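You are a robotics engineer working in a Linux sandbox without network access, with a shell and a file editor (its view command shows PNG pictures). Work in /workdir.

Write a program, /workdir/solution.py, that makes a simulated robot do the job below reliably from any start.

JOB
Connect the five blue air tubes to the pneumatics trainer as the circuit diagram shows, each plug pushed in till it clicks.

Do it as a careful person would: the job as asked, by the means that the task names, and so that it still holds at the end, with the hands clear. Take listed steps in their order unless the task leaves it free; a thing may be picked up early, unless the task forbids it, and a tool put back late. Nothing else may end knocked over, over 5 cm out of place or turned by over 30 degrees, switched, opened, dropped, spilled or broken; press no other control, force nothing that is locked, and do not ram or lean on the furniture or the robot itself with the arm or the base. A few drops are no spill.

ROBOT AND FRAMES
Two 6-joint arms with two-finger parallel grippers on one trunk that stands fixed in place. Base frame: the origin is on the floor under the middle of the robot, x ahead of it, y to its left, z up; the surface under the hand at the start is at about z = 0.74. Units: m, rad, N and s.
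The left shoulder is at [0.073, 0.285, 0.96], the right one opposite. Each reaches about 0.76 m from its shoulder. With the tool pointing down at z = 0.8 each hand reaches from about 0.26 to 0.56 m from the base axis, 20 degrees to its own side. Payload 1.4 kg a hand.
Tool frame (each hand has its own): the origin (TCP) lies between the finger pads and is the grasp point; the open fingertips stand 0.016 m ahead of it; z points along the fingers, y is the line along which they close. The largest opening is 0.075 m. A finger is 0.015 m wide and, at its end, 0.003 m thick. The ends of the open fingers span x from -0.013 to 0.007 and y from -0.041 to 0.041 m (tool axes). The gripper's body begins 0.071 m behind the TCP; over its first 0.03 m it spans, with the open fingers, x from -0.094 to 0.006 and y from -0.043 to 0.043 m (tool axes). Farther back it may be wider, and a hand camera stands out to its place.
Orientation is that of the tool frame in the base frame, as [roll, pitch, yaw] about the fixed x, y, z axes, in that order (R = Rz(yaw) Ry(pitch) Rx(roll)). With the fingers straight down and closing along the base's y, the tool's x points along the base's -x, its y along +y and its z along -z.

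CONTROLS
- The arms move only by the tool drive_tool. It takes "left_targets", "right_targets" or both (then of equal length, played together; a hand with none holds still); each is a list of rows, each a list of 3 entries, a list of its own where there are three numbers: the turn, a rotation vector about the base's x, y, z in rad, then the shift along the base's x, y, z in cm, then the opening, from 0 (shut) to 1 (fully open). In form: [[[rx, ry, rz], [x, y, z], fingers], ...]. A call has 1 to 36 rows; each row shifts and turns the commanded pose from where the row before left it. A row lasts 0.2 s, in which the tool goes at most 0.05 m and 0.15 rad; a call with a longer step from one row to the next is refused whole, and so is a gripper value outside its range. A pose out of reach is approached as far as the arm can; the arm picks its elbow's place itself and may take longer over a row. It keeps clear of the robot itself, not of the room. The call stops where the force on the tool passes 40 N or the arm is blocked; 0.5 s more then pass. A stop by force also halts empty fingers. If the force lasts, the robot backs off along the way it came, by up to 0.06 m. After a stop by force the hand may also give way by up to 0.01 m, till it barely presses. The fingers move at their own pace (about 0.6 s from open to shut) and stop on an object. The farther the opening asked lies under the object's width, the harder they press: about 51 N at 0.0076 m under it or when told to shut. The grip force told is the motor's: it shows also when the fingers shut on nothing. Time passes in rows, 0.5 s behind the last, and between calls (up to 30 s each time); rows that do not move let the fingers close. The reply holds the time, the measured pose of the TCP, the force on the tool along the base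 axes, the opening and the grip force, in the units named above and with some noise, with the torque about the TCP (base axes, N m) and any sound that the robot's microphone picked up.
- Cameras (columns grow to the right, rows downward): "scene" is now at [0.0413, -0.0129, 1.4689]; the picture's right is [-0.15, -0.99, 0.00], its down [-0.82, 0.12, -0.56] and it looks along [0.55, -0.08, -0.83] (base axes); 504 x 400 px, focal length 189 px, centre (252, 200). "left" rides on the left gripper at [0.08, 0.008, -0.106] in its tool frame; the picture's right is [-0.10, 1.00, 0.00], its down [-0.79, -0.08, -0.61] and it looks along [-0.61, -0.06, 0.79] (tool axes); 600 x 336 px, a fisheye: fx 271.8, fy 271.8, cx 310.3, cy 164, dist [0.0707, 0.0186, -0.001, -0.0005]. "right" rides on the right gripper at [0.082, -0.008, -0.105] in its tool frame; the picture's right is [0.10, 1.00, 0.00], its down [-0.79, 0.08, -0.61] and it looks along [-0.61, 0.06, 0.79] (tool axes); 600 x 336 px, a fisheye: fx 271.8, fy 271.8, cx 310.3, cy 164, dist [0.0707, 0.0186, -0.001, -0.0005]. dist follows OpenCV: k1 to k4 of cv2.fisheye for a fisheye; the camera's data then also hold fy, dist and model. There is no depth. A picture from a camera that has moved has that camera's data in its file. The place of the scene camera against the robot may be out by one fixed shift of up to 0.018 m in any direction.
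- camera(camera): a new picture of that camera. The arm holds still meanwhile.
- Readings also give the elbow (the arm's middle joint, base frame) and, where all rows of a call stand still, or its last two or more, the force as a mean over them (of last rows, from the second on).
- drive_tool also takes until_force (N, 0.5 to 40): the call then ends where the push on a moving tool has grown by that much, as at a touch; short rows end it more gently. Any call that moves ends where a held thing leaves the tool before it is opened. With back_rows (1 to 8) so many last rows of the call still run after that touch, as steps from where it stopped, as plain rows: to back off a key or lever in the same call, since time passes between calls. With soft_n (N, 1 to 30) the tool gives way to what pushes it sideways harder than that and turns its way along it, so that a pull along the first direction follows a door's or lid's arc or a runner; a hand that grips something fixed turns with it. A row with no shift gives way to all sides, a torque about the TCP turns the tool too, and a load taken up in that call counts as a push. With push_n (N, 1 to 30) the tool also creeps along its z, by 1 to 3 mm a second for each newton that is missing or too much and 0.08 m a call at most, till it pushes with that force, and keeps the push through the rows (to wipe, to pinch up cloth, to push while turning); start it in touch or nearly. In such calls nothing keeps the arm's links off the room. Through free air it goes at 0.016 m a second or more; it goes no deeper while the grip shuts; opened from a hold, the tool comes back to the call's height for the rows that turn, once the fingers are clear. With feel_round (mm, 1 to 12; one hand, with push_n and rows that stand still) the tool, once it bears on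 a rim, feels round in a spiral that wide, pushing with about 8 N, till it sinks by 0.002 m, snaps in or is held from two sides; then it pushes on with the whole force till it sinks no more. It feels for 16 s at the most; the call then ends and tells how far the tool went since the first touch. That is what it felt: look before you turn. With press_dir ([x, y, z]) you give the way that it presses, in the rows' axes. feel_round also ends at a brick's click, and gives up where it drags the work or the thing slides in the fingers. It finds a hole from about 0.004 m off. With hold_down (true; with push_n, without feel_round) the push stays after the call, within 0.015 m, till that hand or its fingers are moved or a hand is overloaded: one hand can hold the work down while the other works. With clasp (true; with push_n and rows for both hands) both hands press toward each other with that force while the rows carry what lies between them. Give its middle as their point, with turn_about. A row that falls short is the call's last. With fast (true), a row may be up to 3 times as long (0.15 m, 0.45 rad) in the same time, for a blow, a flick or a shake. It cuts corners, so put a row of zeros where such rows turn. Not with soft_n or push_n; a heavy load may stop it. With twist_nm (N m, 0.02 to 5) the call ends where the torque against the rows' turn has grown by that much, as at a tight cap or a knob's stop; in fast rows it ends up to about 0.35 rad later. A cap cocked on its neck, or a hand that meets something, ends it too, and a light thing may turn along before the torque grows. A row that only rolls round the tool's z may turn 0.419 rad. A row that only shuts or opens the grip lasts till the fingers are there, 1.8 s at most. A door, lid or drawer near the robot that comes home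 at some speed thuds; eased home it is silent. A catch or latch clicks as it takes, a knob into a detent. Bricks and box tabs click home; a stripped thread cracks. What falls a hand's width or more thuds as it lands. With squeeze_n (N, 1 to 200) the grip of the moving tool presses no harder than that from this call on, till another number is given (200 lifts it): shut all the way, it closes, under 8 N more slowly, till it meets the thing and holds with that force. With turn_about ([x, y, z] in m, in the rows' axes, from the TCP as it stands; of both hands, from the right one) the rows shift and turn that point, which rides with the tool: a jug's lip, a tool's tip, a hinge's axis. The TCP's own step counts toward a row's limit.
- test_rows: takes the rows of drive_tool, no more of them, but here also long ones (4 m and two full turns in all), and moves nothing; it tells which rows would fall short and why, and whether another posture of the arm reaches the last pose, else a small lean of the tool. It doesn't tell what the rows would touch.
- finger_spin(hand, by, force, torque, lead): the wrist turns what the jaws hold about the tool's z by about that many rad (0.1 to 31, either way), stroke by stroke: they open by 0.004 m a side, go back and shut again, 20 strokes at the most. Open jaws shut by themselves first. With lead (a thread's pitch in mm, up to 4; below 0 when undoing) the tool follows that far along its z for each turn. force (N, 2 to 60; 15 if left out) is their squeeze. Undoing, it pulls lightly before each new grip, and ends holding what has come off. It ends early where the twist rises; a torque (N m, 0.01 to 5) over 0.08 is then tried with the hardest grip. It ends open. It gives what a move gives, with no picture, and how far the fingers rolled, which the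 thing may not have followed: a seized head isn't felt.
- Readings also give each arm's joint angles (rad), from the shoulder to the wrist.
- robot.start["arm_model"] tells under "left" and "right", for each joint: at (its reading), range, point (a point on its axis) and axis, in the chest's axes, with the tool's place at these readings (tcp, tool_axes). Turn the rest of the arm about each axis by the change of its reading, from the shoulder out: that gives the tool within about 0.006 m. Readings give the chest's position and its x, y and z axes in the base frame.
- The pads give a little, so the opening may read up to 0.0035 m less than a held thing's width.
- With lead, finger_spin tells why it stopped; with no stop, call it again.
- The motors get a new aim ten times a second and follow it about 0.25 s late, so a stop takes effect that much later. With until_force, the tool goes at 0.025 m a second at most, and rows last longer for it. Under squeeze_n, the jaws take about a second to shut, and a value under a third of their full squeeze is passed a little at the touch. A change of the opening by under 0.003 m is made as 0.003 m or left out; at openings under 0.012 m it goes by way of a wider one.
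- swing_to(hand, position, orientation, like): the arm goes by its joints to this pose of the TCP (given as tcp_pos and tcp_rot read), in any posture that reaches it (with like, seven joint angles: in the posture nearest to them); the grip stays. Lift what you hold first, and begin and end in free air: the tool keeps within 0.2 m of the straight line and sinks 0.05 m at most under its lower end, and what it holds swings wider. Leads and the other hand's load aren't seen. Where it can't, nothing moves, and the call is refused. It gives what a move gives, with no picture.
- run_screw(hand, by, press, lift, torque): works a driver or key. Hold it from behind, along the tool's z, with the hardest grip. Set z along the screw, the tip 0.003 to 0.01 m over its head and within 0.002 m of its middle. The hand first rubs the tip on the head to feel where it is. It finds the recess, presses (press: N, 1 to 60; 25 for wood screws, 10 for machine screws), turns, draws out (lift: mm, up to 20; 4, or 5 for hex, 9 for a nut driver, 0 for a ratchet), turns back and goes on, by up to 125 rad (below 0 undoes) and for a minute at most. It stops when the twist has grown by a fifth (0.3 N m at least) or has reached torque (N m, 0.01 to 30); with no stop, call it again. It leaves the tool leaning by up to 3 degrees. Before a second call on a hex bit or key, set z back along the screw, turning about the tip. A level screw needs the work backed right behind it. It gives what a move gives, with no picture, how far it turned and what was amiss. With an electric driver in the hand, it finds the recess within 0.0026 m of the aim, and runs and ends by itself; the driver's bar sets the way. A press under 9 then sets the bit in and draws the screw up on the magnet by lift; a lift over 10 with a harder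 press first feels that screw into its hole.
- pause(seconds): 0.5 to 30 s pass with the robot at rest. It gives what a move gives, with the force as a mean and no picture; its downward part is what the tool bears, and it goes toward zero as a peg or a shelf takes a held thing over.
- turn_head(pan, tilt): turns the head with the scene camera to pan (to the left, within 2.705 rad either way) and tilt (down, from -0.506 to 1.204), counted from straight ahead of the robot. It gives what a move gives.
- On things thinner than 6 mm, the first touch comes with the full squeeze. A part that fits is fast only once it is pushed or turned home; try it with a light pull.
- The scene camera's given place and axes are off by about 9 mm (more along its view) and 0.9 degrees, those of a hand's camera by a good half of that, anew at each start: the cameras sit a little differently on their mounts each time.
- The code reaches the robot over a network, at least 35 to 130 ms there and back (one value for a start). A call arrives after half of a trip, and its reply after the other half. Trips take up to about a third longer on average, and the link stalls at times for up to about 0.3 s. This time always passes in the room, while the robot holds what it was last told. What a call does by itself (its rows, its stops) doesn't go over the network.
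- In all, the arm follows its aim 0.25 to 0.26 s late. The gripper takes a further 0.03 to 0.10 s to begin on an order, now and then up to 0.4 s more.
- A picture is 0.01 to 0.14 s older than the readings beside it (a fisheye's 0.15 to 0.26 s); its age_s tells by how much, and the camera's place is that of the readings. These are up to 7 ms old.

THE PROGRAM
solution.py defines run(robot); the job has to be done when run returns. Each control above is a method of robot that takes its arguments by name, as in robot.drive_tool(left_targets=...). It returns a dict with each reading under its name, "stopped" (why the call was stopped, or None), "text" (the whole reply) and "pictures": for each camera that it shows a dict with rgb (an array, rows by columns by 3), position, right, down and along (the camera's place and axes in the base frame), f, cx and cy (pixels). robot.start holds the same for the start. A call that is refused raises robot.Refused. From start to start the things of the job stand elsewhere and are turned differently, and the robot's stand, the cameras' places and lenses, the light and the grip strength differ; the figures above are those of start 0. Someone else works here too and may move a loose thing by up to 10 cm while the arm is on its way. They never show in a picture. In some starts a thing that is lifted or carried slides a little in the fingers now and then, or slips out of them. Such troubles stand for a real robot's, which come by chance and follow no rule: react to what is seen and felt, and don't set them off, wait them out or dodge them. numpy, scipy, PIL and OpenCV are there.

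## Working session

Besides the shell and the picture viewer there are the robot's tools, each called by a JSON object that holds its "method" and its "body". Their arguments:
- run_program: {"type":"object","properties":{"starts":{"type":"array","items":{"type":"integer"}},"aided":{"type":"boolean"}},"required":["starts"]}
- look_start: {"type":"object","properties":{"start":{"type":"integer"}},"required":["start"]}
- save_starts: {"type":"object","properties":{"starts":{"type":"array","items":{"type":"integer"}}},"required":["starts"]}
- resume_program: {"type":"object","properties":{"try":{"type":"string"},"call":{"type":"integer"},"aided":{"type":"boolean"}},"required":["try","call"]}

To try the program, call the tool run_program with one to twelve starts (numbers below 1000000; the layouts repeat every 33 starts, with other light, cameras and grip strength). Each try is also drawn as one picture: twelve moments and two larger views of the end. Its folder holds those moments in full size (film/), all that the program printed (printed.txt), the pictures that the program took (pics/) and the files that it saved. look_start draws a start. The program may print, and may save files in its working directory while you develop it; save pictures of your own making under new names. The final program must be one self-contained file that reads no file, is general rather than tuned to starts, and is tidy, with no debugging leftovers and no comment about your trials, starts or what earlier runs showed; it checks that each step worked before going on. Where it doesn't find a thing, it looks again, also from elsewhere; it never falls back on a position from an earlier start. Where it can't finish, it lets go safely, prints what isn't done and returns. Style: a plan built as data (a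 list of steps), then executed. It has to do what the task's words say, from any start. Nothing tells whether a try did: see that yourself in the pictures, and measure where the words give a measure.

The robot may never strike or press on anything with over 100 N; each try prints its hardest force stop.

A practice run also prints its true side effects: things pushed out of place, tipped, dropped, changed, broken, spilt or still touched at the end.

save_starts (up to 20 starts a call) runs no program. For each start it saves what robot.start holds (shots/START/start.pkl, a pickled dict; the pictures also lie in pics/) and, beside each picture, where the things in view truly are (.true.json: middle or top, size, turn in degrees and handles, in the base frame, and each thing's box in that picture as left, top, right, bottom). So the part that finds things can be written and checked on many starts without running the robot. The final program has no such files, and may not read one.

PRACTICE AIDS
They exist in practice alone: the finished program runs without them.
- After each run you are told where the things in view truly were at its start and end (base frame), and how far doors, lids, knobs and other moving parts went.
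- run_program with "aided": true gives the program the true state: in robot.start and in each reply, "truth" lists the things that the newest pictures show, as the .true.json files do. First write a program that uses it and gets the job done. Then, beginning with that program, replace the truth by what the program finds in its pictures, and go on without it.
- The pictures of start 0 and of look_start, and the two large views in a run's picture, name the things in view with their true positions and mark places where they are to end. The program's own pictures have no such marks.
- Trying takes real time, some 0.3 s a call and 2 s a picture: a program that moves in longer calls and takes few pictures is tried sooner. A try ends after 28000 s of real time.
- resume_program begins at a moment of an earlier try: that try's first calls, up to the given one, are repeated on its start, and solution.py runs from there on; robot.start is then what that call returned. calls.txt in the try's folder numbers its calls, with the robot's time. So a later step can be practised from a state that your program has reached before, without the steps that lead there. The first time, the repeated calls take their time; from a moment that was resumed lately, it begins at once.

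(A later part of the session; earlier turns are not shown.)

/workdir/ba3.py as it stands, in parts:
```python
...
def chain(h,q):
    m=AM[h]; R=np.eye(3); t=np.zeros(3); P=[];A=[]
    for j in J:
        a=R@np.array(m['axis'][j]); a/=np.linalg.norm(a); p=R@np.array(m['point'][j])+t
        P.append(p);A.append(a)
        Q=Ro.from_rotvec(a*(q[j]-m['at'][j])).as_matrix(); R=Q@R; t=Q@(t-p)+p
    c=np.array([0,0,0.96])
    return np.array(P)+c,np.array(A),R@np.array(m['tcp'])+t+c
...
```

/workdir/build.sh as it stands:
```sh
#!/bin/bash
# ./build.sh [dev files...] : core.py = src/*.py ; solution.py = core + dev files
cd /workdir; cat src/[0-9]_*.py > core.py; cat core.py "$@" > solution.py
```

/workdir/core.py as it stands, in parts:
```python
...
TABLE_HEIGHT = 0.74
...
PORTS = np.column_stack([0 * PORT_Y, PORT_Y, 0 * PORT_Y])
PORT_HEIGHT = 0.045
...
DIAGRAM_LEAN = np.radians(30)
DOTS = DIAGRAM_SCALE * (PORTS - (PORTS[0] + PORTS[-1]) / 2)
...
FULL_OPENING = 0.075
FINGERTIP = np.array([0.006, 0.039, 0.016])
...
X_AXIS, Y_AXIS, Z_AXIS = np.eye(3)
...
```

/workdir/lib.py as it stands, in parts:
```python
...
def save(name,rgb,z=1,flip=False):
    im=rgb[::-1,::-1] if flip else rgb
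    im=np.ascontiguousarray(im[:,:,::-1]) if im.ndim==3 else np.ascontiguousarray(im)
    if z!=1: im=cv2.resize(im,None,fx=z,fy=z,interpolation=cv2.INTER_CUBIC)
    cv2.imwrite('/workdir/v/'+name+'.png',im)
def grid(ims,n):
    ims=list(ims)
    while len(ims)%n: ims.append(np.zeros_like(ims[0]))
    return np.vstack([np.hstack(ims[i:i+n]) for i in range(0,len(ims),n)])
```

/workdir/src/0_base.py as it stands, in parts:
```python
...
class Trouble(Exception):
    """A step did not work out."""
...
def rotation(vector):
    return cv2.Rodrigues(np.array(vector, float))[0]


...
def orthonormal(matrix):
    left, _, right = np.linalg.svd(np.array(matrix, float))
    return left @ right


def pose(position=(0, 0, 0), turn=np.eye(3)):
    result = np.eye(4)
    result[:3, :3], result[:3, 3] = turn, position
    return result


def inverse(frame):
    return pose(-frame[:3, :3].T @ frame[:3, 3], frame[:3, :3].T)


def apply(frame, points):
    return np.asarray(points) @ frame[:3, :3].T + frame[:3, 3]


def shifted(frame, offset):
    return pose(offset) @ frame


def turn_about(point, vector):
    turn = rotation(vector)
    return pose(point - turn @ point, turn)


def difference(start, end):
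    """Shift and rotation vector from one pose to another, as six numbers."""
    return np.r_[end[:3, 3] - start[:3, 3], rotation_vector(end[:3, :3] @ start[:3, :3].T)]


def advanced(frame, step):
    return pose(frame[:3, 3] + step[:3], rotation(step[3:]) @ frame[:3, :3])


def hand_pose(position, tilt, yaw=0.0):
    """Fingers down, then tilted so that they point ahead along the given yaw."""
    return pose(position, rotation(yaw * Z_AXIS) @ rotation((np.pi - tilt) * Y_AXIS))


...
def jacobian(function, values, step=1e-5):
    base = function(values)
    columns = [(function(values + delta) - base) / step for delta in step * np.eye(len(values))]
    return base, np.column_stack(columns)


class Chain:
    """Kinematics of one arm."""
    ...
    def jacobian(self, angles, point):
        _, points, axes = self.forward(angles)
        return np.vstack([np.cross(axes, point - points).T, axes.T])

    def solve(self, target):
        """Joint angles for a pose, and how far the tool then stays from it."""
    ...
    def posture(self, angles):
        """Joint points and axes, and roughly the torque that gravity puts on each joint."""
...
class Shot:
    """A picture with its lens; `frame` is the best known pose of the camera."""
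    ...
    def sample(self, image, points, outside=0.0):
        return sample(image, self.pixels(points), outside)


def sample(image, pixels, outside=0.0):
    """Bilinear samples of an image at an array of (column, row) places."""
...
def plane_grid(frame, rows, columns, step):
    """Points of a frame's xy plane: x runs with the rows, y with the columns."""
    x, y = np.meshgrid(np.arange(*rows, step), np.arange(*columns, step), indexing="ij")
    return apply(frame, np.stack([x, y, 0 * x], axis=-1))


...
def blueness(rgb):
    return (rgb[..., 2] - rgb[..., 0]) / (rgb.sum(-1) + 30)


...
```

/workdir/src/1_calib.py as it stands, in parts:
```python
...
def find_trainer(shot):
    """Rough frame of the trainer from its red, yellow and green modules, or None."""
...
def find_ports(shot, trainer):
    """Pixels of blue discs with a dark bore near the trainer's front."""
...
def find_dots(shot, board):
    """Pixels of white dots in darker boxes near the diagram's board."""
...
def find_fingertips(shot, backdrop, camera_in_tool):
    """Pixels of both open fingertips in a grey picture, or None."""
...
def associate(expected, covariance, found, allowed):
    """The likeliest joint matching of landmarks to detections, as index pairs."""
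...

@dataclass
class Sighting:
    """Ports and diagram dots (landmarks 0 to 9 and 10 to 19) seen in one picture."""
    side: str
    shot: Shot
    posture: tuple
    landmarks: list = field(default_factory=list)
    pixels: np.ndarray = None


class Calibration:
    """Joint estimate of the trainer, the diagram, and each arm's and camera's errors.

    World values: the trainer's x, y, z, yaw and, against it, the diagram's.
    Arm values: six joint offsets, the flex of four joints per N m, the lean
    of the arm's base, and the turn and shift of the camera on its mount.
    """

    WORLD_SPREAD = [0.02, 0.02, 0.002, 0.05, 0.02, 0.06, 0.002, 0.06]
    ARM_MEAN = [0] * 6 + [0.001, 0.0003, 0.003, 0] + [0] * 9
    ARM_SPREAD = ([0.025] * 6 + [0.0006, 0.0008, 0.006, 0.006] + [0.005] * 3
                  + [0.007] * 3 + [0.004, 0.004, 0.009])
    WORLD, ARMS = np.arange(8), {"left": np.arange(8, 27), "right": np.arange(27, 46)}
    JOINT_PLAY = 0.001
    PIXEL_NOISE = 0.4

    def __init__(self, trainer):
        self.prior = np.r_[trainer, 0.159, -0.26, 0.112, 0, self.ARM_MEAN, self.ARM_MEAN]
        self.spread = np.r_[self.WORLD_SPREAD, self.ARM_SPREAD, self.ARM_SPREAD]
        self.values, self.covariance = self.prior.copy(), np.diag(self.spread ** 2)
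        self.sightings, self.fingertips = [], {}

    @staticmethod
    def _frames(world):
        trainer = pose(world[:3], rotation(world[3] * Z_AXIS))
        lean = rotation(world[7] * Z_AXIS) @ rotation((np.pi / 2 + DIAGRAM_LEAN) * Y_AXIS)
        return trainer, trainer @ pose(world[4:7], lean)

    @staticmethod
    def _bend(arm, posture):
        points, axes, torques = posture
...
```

View /workdir/v/a.png

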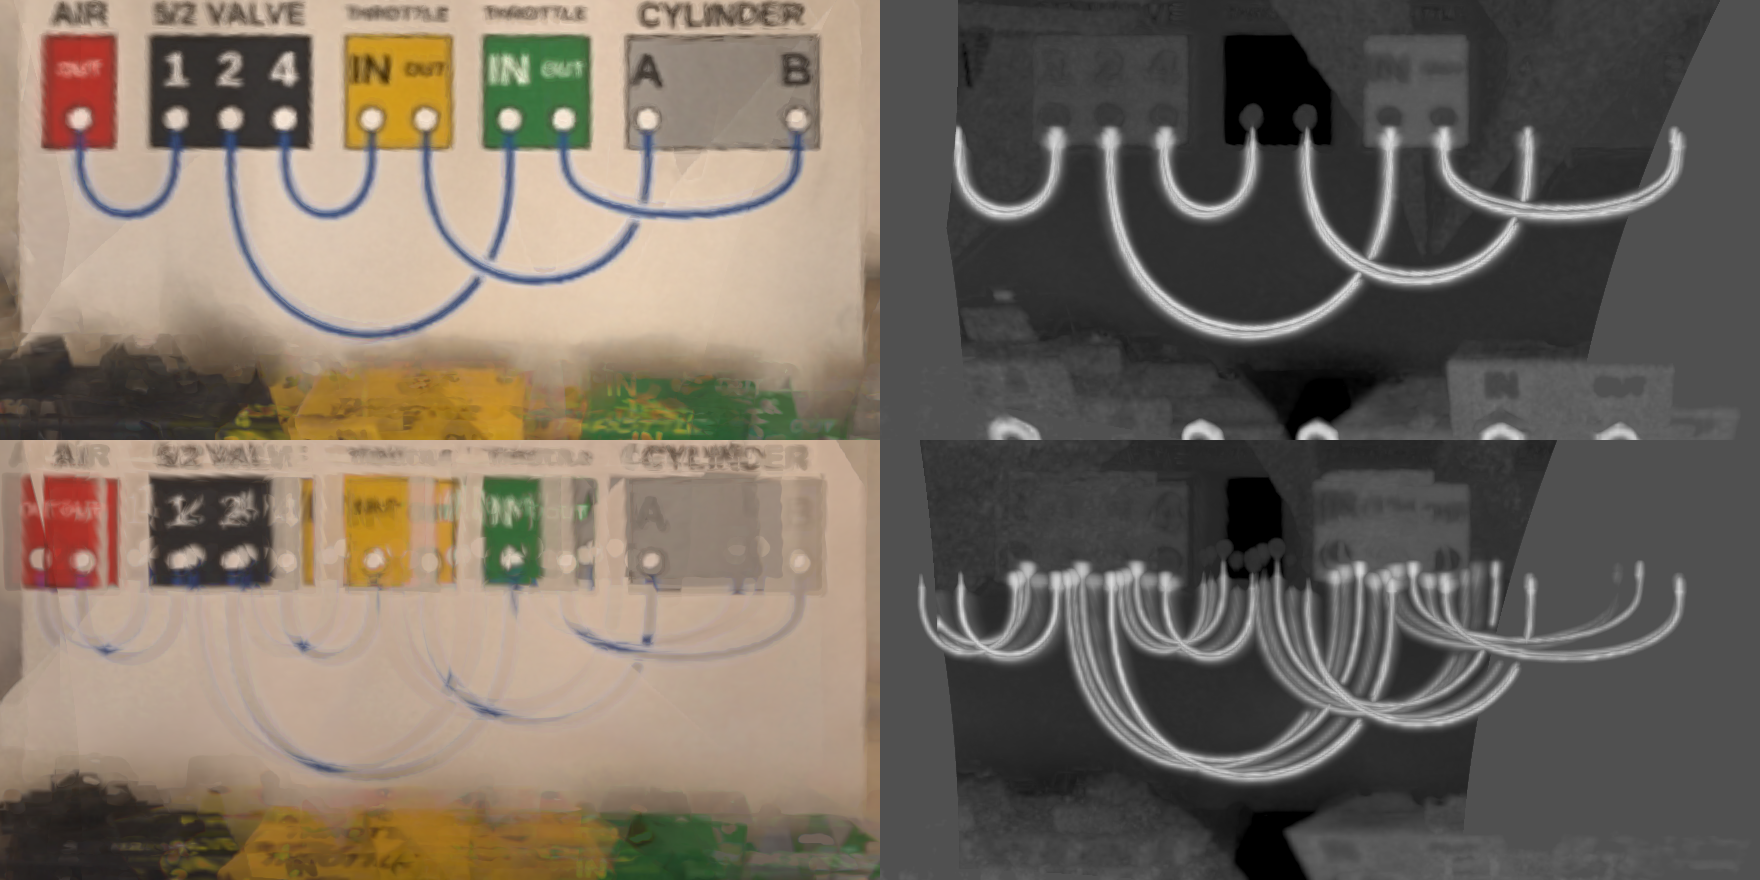

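```bash
cd /workdir; python3 - <<'E'
import re
s=open('src/1_calib.py').read()
a=s.index('@dataclass\nclass Sighting'); 
s=s[:a]+'''@dataclass
class Sighting:
    """Ports and diagram dots (landmarks 0 to 9 and 10 to 19) seen in one picture."""
    side: str
    shot: Shot
    posture: tuple
    landmarks: list = field(default_factory=list)
    pixels: np.ndarray = None
    linear: tuple = None


class Calibration:
    """Joint estimate of the trainer, the diagram, and each arm's and camera's errors.

    World values: the trainer's x, y, z, yaw and, against it, the diagram's.
    Arm values: six joint offsets, the flex of four joints per N m, the lean
    of the arm's base, and the turn and shift of the camera on its mount.
    """

    WORLD_SPREAD = [0.03, 0.03, 0.002, 0.03, 0.02, 0.06, 0.002, 0.06]
    ARM_MEAN = [0] * 6 + [0.001, 0.0005, 0.005, 0] + [0] * 9
    ARM_SPREAD = ([0.025] * 6 + [0.0006, 0.0008, 0.006, 0.006] + [0.003, 0.007, 0.001]
                  + [0.007] * 3 + [0.004, 0.004, 0.009])
    WORLD, ARMS = np.arange(8), {"left": np.arange(8, 27), "right": np.arange(27, 46)}
    JOINT_PLAY = np.array([0.002, 0.0005, 0.0005, 0.001, 0.0012, 0.001])
    PIXEL_NOISE = 0.35

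    def __init__(self, trainer):
        self.prior = np.r_[trainer, 0.159, -0.26, 0.112, 0, self.ARM_MEAN, self.ARM_MEAN]
        self.spread = np.r_[self.WORLD_SPREAD, self.ARM_SPREAD, self.ARM_SPREAD]
        self.values, self.covariance = self.prior.copy(), np.diag(self.spread ** 2)
        self.sightings, self.fingertips = [], {}

    @staticmethod
    def _frames(world):
        trainer = pose(world[:3], rotation(world[3] * Z_AXIS))
        lean = rotation(world[7] * Z_AXIS) @ rotation((np.pi / 2 + DIAGRAM_LEAN) * Y_AXIS)
        return trainer, trainer @ pose(world[4:7], lean)

    @staticmethod
    def _bend(arm, posture, play=0.0):
        points, axes, torques = posture
        errors = arm[:6] + np.r_[0, arm[6:10], 0] * torques + play
        motion = turn_about(points[0], arm[10:13])
        for point, axis, error in zip(points, axes, errors):
            motion = motion @ turn_about(point, axis * error)
        return motion

    @staticmethod
    def _mount(arm):
        return pose(arm[16:19], rotation(arm[13:16]))

    @property
    def trainer(self):
        return self._frames(self.values)[0]

    @property
    def board(self):
        """The diagram's frame: x runs down the board, y along its row of dots."""
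        return self._frames(self.values)[1]

    def bend(self, side, posture, play=0.0):
        """The motion that carries a read pose into the true one."""
        return self._bend(self.values[self.ARMS[side]], posture, play)

    def mount(self, side):
        return self._mount(self.values[self.ARMS[side]])

    def _expect(self, sighting):
        """Expected pixels of all landmarks, and their slopes against the values."""
        def project(values):
            trainer, board = self._frames(values)
            arm = values[len(self.WORLD):]
            camera = self._bend(arm, sighting.posture) @ sighting.shot.read_frame @ self._mount(arm)
            landmarks = np.vstack([apply(trainer, PORTS), apply(board, DOTS)])
            return sighting.shot.pixels(landmarks, camera).ravel()

        if sighting.linear is None or abs(sighting.linear[0] - self.values).max() > 0.002:
            used = np.r_[self.WORLD, self.ARMS[sighting.side]]
            pixels, local = jacobian(project, self.values[used])
            slope = np.zeros((len(pixels), len(self.values)))
            slope[:, used] = local
            sighting.linear = (self.values, pixels, slope)
        values, pixels, slope = sighting.linear
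        return pixels + slope @ (self.values - values), slope

    def _noise(self, side, slope, pixel_noise):
        play = self.JOINT_PLAY * slope[:, self.ARMS[side][:6]]
        return play @ play.T + pixel_noise ** 2 * np.eye(len(slope))

    def _term(self, sighting):
        """Residuals, slopes and noise of one sighting."""
        expected, slope = self._expect(sighting)
        rows = (2 * np.array(sighting.landmarks)[:, None] + [0, 1]).ravel()
        return (sighting.pixels.ravel() - expected[rows], slope[rows],
                self._noise(sighting.side, slope[rows], self.PIXEL_NOISE))

    def _fingertip_term(self, side):
        shot, camera_in_tool, tips = self.fingertips[side]

        def project(values):
            camera = camera_in_tool @ self._mount(values[self.ARMS[side]])
            return shot.pixels(FINGERTIP * [[1, -1, 1], [1, 1, 1]], camera).ravel()

        expected, slope = jacobian(project, self.values)
        return tips.ravel() - expected, slope, self.PIXEL_NOISE ** 2 * np.eye(4)

    def _solve(self):
        for _ in range(2):
            information = np.diag(self.spread ** -2.0)
            pull = information @ (self.prior - self.values)
            for residual, slope, noise in itertools.chain(
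                    map(self._term, self.sightings), map(self._fingertip_term, self.fingertips)):
                weighted = np.linalg.solve(noise, slope).T
                information, pull = information + weighted @ slope, pull + weighted @ residual
            self.covariance = np.linalg.inv(information)
            self.values = self.values + self.covariance @ pull

    def add_fingertips(self, side, shot, camera_in_tool, tips):
        self.fingertips[side] = (shot, camera_in_tool, tips)
        self._solve()

    def play(self, sighting):
        """How far each joint stood off the model when the picture was taken."""
        if not sighting.landmarks:
            return np.zeros(6)
        residual, slope, noise = self._term(sighting)
        joints = slope[:, self.ARMS[sighting.side][:6]]
        return self.JOINT_PLAY ** 2 * (joints.T @ np.linalg.solve(noise, residual))

    def place(self, sighting):
        """Give the sighting's picture its best known camera pose."""
        sighting.shot.frame = (self.bend(sighting.side, sighting.posture, self.play(sighting))
                               @ sighting.shot.read_frame @ self.mount(sighting.side))

    def learn(self, sighting, wanted):
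        """Look for the wanted landmarks in a picture and improve the estimate by them."""
        values, covariance, earlier = self.values, self.covariance, self.sightings
        familiar = sum(other.side == sighting.side for other in earlier) >= 4
        for pixel_noise in (0.6,) if familiar else (1.5, 0.6):
            self.place(sighting)
            ports = find_ports(sighting.shot, self.trainer)
            dots = find_dots(sighting.shot, self.board) if wanted[-1] else np.empty((0, 2))
            found = np.vstack([ports, dots])
            allowed = wanted[:, None] & ((np.arange(len(wanted)) < len(PORTS))[:, None]
                                         == (np.arange(len(found)) < len(ports)))
            expected, slope = self._expect(sighting)
            spread = slope @ covariance @ slope.T + self._noise(sighting.side, slope, pixel_noise)
            gain, pairs = associate((expected + slope @ (values - self.values)).reshape(-1, 2),
                                    spread, found, allowed)
            if gain < (5 if familiar else 25):
                self.values, self.covariance, self.sightings = values, covariance, earlier
                sighting.landmarks = []
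                break
            sighting.landmarks = [i for i, _ in pairs]
            sighting.pixels = found[[j for _, j in pairs]]
            self.sightings = earlier + [sighting]
            self._solve()
        self.place(sighting)


# ---------------------------------------------------------------- the diagram

def pairings(items):
    """Every way to split the items into pairs."""
    if not items:
        yield []
    for k in range(1, len(items)):
        for rest in pairings(items[1:k] + items[k + 1:]):
            yield [(items[0], items[k])] + rest


def read_diagram(shots, board):
    """The pairs of ports that the blue arcs join, or None if they are not clear."""
    step, top, half_width = 0.001, -0.01, 0.22
    points = plane_grid(board, (top, 0.16), (-half_width, half_width), step)
    ink = np.zeros(points.shape[:2], np.float32)
    for shot in shots:
        ridges = cv2.morphologyEx(blueness(shot.sample(shot.rgb, points)), cv2.MORPH_TOPHAT,
                                  np.ones((11, 11), np.uint8))
        ink = np.maximum(ink, np.clip((ridges - 0.04) / 0.06, 0, 1))
    angles = np.linspace(0, np.pi, 60)
    leads, depths = np.meshgrid([0.010, 0.015, 0.020], np.arange(0.015, 0.13, 0.001))
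    down = leads[..., None] + depths[..., None] * np.sin(angles)
    cover = {}
    for a, b in itertools.combinations(range(len(DOTS)), 2):
        along = DOTS[a, 1] + (DOTS[b, 1] - DOTS[a, 1]) * (1 - np.cos(angles)) / 2 + 0 * down
        cover[a, b] = sample(ink, np.stack([along + half_width, down - top], -1) / step).mean(-1).max()
    best, second = sorted(pairings(list(range(len(DOTS)))),
                          key=lambda pairs: -sum(cover[pair] for pair in pairs))[:2]
    lead = sum(cover[pair] for pair in best) - sum(cover[pair] for pair in second)
    debug("diagram", best, [cover[p] for p in best], lead)
    return best if min(cover[pair] for pair in best) > 0.8 and lead > 0.25 else None


'''
open('src/1_calib.py','w').write(s)
E
cat > src/3_arm.py <<'E'
# ---------------------------------------------------------------- the arms

class Arm:
    """One arm: keeps track of its commanded pose and moves it in true coordinates."""

    STIFFNESS = np.array([80, 80, 80, 11, 10, 10])
    MAX_ROWS = 36

    def __init__(self, robot, side):
        self.robot, self.side = robot, side
        self.sign = 1 if side == "left" else -1
        chest = pose(robot.start["chest position"], orthonormal(robot.start["chest axes"]).T)
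        self.chain = Chain(robot.start["arm_model"][side], chest)
        self.calibration = None
        self.play = np.zeros(6)
        self.opening = 1.0
        self._note(robot.start)
        self.command = self.read
        self.camera_in_tool = inverse(self.read) @ Shot(robot.start["pictures"][side]).read_frame

    def _note(self, reply):
        roll, pitch, yaw = reply[f"{self.side}_tcp_rot"]
        turn = rotation(yaw * Z_AXIS) @ rotation(pitch * Y_AXIS) @ rotation(roll * X_AXIS)
        self.read = pose(reply[f"{self.side}_tcp_pos"], turn)
        self.angles = np.array(reply[f"{self.side}_joint angles"])[self.chain.live]
        self.gap = reply[f"{self.side}_opening"]
        self.reply = reply

    def _bend(self, angles):
        if self.calibration is None:
            return np.eye(4)
        return self.calibration.bend(self.side, self.chain.posture(angles), self.play)

    @property
    def true(self):
        return self._bend(self.angles) @ self.read

    def to_read(self, target):
        """The reading at which the tool truly has the given pose."""
        read = target
        for _ in range(3):
            read = inverse(self._bend(self.chain.solve(read)[0])) @ target
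        return read

    def room(self, target):
        """Least distance of a joint from its limits at a true pose; below 0 out of reach."""
        angles, error = self.chain.solve(inverse(self._bend(self.chain.solve(target)[0])) @ target)
        low, high = self.chain.limits.T
        margins = np.minimum(angles - low - [0, 0, 0.25, 0, 0, 0], high - angles)
        return margins.min() if error < 5e-4 else -1 - error

    def drive(self, commands, **options):
        """One row for each commanded pose; tells whether all of them ran."""
        for first in range(0, len(commands), self.MAX_ROWS):
            rows = []
            for command in commands[first:first + self.MAX_ROWS]:
                step = difference(self.command, command)
                rows.append([step[3:].tolist(), (100 * step[:3]).tolist(), self.opening])
                self.command = command
            self._note(self.robot.drive_tool(**{f"{self.side}_targets": rows}, **options))
            if self.reply["stopped"]:
                debug("stopped", self.side, self.reply["stopped"])
                self.command = self.read
                return False
        return True

    def glide(self, *commands, stride=0.035, rest=0, **options):
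        """Straight moves through commanded poses, then some rows at rest."""
        rows = [self.command]
        for command in commands:
            start, step = rows[-1], difference(rows[-1], command)
            count = int(max(np.linalg.norm(step[:3]) / stride, np.linalg.norm(step[3:]) / 0.13)) + 1
            rows += [advanced(start, step * (k + 1) / count) for k in range(count)]
        return self.drive(rows[1:] + rows[-1:] * rest, **options)

    def travel(self, *targets, stride=0.035):
        """Move through true poses in free air."""
        reads = [self.to_read(target) for target in targets]
        for _ in range(3):
            if self.glide(*reads, stride=stride, rest=1):
                error = difference(self.read, reads[-1])
                if np.linalg.norm(error[:3]) < 0.015 and np.linalg.norm(error[3:]) < 0.08:
                    return
                self.command = self.read
            reads = reads[-1:]
        raise Trouble(f"the {self.side} hand does not get where it should")

    def grip(self, width):
        self.opening = float(width / FULL_OPENING)
        self.drive([self.command] * 2)

    def look(self, wanted):
        """A picture of the hand camera, placed by the landmarks that it shows."""
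        shot = Shot(self.robot.camera(camera=self.side)["pictures"][self.side])
        sighting = Sighting(self.side, shot, self.chain.posture(self.angles))
        self.calibration.learn(sighting, wanted)
        self.play = self.calibration.play(sighting)
        return sighting

    def park(self):
        home = hand_pose([0.27, 0.42 * self.sign, 1.0], 0.0)
        raised = shifted(self.true, [0, 0, max(0.0, TABLE_HEIGHT + 0.2 - self.true[2, 3])])
        self.travel(raised, home)


E
cat > src/4_job.py <<'E'
# ---------------------------------------------------------------- the job

class Job:
    def __init__(self, robot):
        self.robot = robot
        self.arms = [Arm(robot, side) for side in ("left", "right")]
        self.calibration = None
        self.circuit = None
        self.seated = set()
        self.busy = None

    @property
    def trainer(self):
        return self.calibration.trainer

    def landmarks(self):
        """Which ports and dots may serve to place a picture."""
        return np.array([port not in self.seated for port in range(len(PORTS))]
                        + [self.circuit is None] * len(DOTS))

    def use(self, arm):
        """Give the table to one arm; the other waits at the side."""
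        if self.busy not in (None, arm):
            self.busy.park()
        self.busy = arm

    def before_trainer(self, distance, y, height, tilt, yaw=0.0):
        """A hand pose at a distance from the ports, a base y and a height over the table."""
        origin = self.trainer[:3, 3]
        heading = self.calibration.values[3]
        x = origin[0] - np.tan(heading) * (y - origin[1]) - distance
        return hand_pose([x, y, origin[2] - PORT_HEIGHT + height], tilt, heading + yaw)

    def locate_trainer(self):
        for arm in self.arms:
            arm.park()
        for pan, tilt in ((0, 0.95), (0.25, 0.85), (-0.25, 0.85), (0, 0.7)):
            self.robot.turn_head(pan=pan, tilt=tilt)
            self.robot.pause(seconds=0.5)
            trainer = find_trainer(Shot(self.robot.camera(camera="scene")["pictures"]["scene"]))
            debug("trainer", trainer)
            if trainer is not None:
                self.calibration = Calibration(trainer)
                for arm in self.arms:
                    arm.calibration = self.calibration
                return
        raise Trouble("the trainer is not to be seen")

    def calibrate(self, arm):
        """Look at the trainer from far and near, and at the hand's own fingertips."""
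        self.use(arm)
        inner = 0.04 * arm.sign
        outer = np.clip(apply(self.trainer, PORTS[0 if arm.sign > 0 else -1])[1], -0.42, 0.42)
        middle, inward = (inner + outer) / 2, -arm.sign
        views = [(0.17, middle, 0.25, 0.5, 0.15 * inward), (0.13, inner, 0.26, 0.95, 0),
                 (0.14, outer, 0.13, 0.45, 0.4 * inward), (0.07, outer, 0.07, 0.45, 0),
                 (0.07, middle, 0.07, 0.35, -0.15 * inward), (0.09, inner, 0.07, 0.55, 0.1 * inward),
                 (0.20, middle, 0.07, 0.3, -0.35 * inward)]
        spare = [(0.2, middle, 0.2, 0.1, 0), (0.1, middle, 0.2, 0.7, 0.3 * inward),
                 (0.15, outer, 0.25, 0.2, 0.3 * inward)]
        backdrop, good = 0, 0
        for number, view in enumerate(views + spare):
            if number >= len(views) and good >= len(views) - 1 and arm.side in self.calibration.fingertips:
                return
            target = self.before_trainer(*view)
            if arm.room(target) < 0 or (view[2] < 0.1 and good < 2):
                debug("skip view", number, arm.room(target))
                continue
            arm.travel(target)
            sighting = arm.look(self.landmarks())
            good += len(sighting.landmarks) >= 3
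            backdrop = np.maximum(backdrop, sighting.shot.rgb.mean(-1))
            tips = find_fingertips(sighting.shot, backdrop, arm.camera_in_tool)
            debug("view", arm.side, number, len(sighting.landmarks), tips is not None, self.calibration.values[:4])
            if tips is not None and good:
                self.calibration.add_fingertips(arm.side, sighting.shot, arm.camera_in_tool, tips)
        if good < 4 or arm.side not in self.calibration.fingertips:
            raise Trouble(f"the {arm.side} camera could not be calibrated")

    def read_circuit(self):
        for y, height, tilt in ((0.1, 0.28, 0.9), (0.0, 0.32, 0.8), (0.2, 0.24, 1.0), (None, 0, 0)):
            clear = [sighting for sighting in self.calibration.sightings
                     if sum(i >= len(PORTS) for i in sighting.landmarks) >= 4]
            for sighting in clear:
                self.calibration.place(sighting)
            self.circuit = read_diagram([sighting.shot for sighting in clear], self.calibration.board)
            if self.circuit or y is None:
                break
            for arm in self.arms:
                self.use(arm)
                arm.travel(self.before_trainer(0.12, y * arm.sign, height, tilt))
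                arm.look(self.landmarks())
        if not self.circuit:
            raise Trouble("the diagram cannot be read")

E
cat > src/9_debug.py <<'E'


def debug(*items):
    with np.printoptions(suppress=True, precision=4, linewidth=200):
        print(*[np.array(i) if isinstance(i, list) and i and isinstance(i[0], (float, np.floating)) else (round(float(i), 4) if isinstance(i, (float, np.floating)) else i) for i in items])
E
cat > dev_log.py <<'E'

import pickle, traceback
class Logged:
    """robot proxy that records every call"""
    def __init__(s, robot): s._r=robot; s.start=robot.start; s.Refused=robot.Refused; s.log=[('start',{},robot.start)]; s.truth=robot.start.get('truth')
    def __getattr__(s, name):
        def call(**kw):
            r=getattr(s._r,name)(**kw); s.log.append((name,kw,r))
            if name=='camera': s.truth=r.get('truth')
            return r
        return call
    def dump(s,extra=None): pickle.dump((s.log,extra),open('log.pkl','wb'))
E
cat > dev_cal.py <<'E'
def run(robot):
    robot=Logged(robot); job=Job(robot); extra=[]
    try:
        job.locate_trainer()
        for arm in job.arms:
            job.calibrate(arm)
            for d,y,h,t,yaw in ((0.16,0.08,0.27,-0.35,0),(0.16,0.3,0.27,-0.35,0),(0.22,0.19,0.2,-0.1,0)):
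                tg=job.before_trainer(d,y*arm.sign,h,t,yaw); debug('room',arm.room(tg))
                if arm.room(tg)>0:
                    arm.travel(tg); extra.append(arm.look(job.landmarks()))
        job.read_circuit()
        job.busy.park()
    except Exception: traceback.print_exc()
    finally: robot.dump((job.calibration.values,[(s.side,s.shot.frame) for s in extra]))
E
./build.sh dev_log.py dev_cal.py
```

```text
(no output)
```

{"method": "run_program", "body": {"starts": [4,19], "aided": true}}

```text
start 4: the program ran to its end; ended at 48 s after 39 calls; force stops 0; side effects: none; picture: runs/017_start4/film.png
truly, at the start (base frame, m): blue air tube middle [0.351, 0.393, 0.744]; tube plug middle [0.465, 0.388, 0.746], turned -114.0 degrees; tube plug middle [0.431, 0.311, 0.746], turned -114.0 degrees; blue air tube middle [0.317, 0.166, 0.744]; tube plug middle [0.403, 0.242, 0.746], turned -70.0 degrees; tube plug middle [0.431, 0.163, 0.746], turned -70.0 degrees; blue air tube middle [0.331, 0.038, 0.744]; tube plug middle [0.418, 0.113, 0.746], turned -69.0 degrees; tube plug middle [0.44, 0.044, 0.746], turned -65.0 degrees; blue air tube middle [0.252, -0.107, 0.746]; tube plug middle [0.349, -0.141, 0.749], turned 86.0 degrees; tube plug middle [0.334, -0.161, 0.747], turned 40.0 degrees; blue air tube middle [0.327, -0.291, 0.744]; tube plug middle [0.395, -0.199, 0.746], turned -58.0 degrees; tube plug middle [0.439, -0.271, 0.746], turned -58.0 degrees; circuit diagram middle [0.651, 0.069, 0.873], turned -89.0 degrees
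truly, at the end (base frame, m): blue air tube middle [0.351, 0.393, 0.744]; tube plug middle [0.465, 0.388, 0.746], turned -114.0 degrees; tube plug middle [0.431, 0.311, 0.746], turned -114.0 degrees; blue air tube middle [0.317, 0.166, 0.744]; tube plug middle [0.403, 0.242, 0.746], turned -70.0 degrees; tube plug middle [0.431, 0.163, 0.746], turned -70.0 degrees; blue air tube middle [0.331, 0.038, 0.744]; tube plug middle [0.418, 0.113, 0.746], turned -69.0 degrees; tube plug middle [0.44, 0.044, 0.746], turned -65.0 degrees; blue air tube middle [0.252, -0.107, 0.746]; tube plug middle [0.349, -0.141, 0.749], turned 86.0 degrees; tube plug middle [0.334, -0.161, 0.747], turned 40.0 degrees; blue air tube middle [0.327, -0.291, 0.744]; tube plug middle [0.395, -0.199, 0.746], turned -58.0 degrees; tube plug middle [0.439, -0.271, 0.746], turned -58.0 degrees; teal t-shirt middle [0.398, -0.741, 0.77], its own corners (two of the hem, then the upper outer ends) [[0.32, -0.72, 0.742], [0.387, -0.769, 0.744], [0.386, -0.826, 0.741], [0.343, -0.651, 0.741]], the middle of its top edge [0.496, -0.765, 0.749], 17% lying open
trainer [0.505 0.36  0.785 0.   ]
view left 0 15 False [ 0.5013  0.3605  0.7848 -0.0175]
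view left 1 11 True [ 0.487   0.3608  0.7847 -0.0117]
view left 2 8 True [ 0.4884  0.3557  0.7842 -0.0022]
view left 3 14 True [ 0.4876  0.3547  0.7823 -0.0037]
view left 4 12 True [ 0.4876  0.355   0.7822 -0.0022]
view left 5 9 True [0.487  0.3549 0.7822 0.0009]
view left 6 14 True [0.4871 0.3553 0.7824 0.001 ]
room -1.2208
room -1.0871
room 0.3148
view right 0 9 False [ 0.4877  0.35    0.7822 -0.0109]
view right 1 14 True [ 0.4869  0.3537  0.7816 -0.0019]
view right 2 6 True [ 0.4877  0.3456  0.7814 -0.0207]
view right 3 15 True [ 0.4877  0.3463  0.7815 -0.0191]
view right 4 13 True [ 0.4877  0.3456  0.7815 -0.0205]
view right 5 12 True [ 0.4882  0.3454  0.7816 -0.0226]
view right 6 12 True [ 0.4882  0.3462  0.7819 -0.0211]
room -1.1922
room -1.066
room 0.3431
diagram [(0, 1), (2, 6), (3, 4), (5, 8), (7, 9)] [1.     0.9727 1.     0.9879 1.    ] 0.5804

start 19: the program ran to its end; ended at 48 s after 39 calls; force stops 0; side effects: none; picture: runs/017_start19/film.png
truly, at the start (base frame, m): blue air tube middle [0.266, 0.042, 0.747]; tube plug middle [0.338, 0.129, 0.746], turned -59.0 degrees; tube plug middle [0.366, 0.077, 0.747], turned -47.0 degrees; blue air tube middle [0.286, -0.011, 0.745]; tube plug middle [0.413, -0.014, 0.746], turned -112.0 degrees; tube plug middle [0.33, -0.127, 0.747], turned -136.0 degrees; blue air tube middle [0.349, -0.113, 0.744]; tube plug middle [0.445, -0.048, 0.746], turned -77.0 degrees; tube plug middle [0.463, -0.142, 0.746], turned -83.0 degrees; blue air tube middle [0.264, -0.245, 0.748]; tube plug middle [0.307, -0.148, 0.751], turned -46.0 degrees; tube plug middle [0.354, -0.178, 0.746], turned -34.0 degrees; blue air tube middle [0.252, -0.231, 0.745]; tube plug middle [0.351, -0.286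, 0.747], turned -141.0 degrees; tube plug middle [0.285, -0.341, 0.746], turned -142.0 degrees; circuit diagram middle [0.652, -0.113, 0.873], turned -92.0 degrees
truly, at the end (base frame, m): blue air tube middle [0.266, 0.042, 0.747]; tube plug middle [0.338, 0.129, 0.746], turned -59.0 degrees; tube plug middle [0.366, 0.077, 0.747], turned -47.0 degrees; blue air tube middle [0.286, -0.011, 0.745]; tube plug middle [0.413, -0.014, 0.746], turned -112.0 degrees; tube plug middle [0.33, -0.127, 0.747], turned -136.0 degrees; blue air tube middle [0.349, -0.113, 0.744]; tube plug middle [0.445, -0.048, 0.746], turned -77.0 degrees; tube plug middle [0.463, -0.142, 0.746], turned -83.0 degrees; blue air tube middle [0.264, -0.245, 0.748]; tube plug middle [0.307, -0.148, 0.751], turned -46.0 degrees; tube plug middle [0.354, -0.178, 0.746], turned -34.0 degrees; blue air tube middle [0.252, -0.231, 0.745]; tube plug middle [0.351, -0.286, 0.747], turned -141.0 degrees; tube plug middle [0.285, -0.341, 0.746], turned -142.0 degrees
trainer [0.465 0.205 0.785 0.   ]
view left 0 14 False [ 0.4885  0.2093  0.7853 -0.0052]
view left 1 13 True [ 0.4845  0.2079  0.7849 -0.0074]
view left 2 9 True [ 0.482   0.2022  0.7837 -0.0034]
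view left 3 13 True [ 0.4822  0.2028  0.7829 -0.0047]
view left 4 13 True [ 0.4824  0.2033  0.7829 -0.0044]
view left 5 12 True [ 0.4828  0.2032  0.7836 -0.0076]
view left 6 11 True [ 0.483   0.2027  0.784  -0.007 ]
room -1.2073
room -1.0733
room 0.3404
view right 0 15 True [0.4848 0.21   0.7835 0.0142]
view right 1 11 True [0.485  0.2119 0.7835 0.0163]
view right 2 7 True [0.4848 0.2112 0.7838 0.0147]
view right 3 15 True [0.4853 0.2122 0.7839 0.0172]
view right 4 12 True [0.4853 0.2113 0.7836 0.0138]
view right 5 12 True [0.4852 0.2115 0.7836 0.0146]
view right 6 9 True [0.4854 0.2111 0.7841 0.0134]
room -1.2283
room -1.1115
room 0.277
diagram [(0, 1), (2, 6), (3, 4), (5, 8), (7, 9)] [1.     0.9711 1.     0.9841 1.    ] 0.5472
```

```bash
cd /workdir; python3 -c "
from lib import *
log,ex=pickle.load(open('runs/017_start4/log.pkl','rb'))
P=[r['pictures'][k['camera']] for n,k,r in log if n=='camera']
save('b',P[0]['rgb'],2)
save('a',grid([p['rgb'][::-1,::-1] for p in P[1:9]+P[-1:]],3))
"
```

```text
(no output)
```

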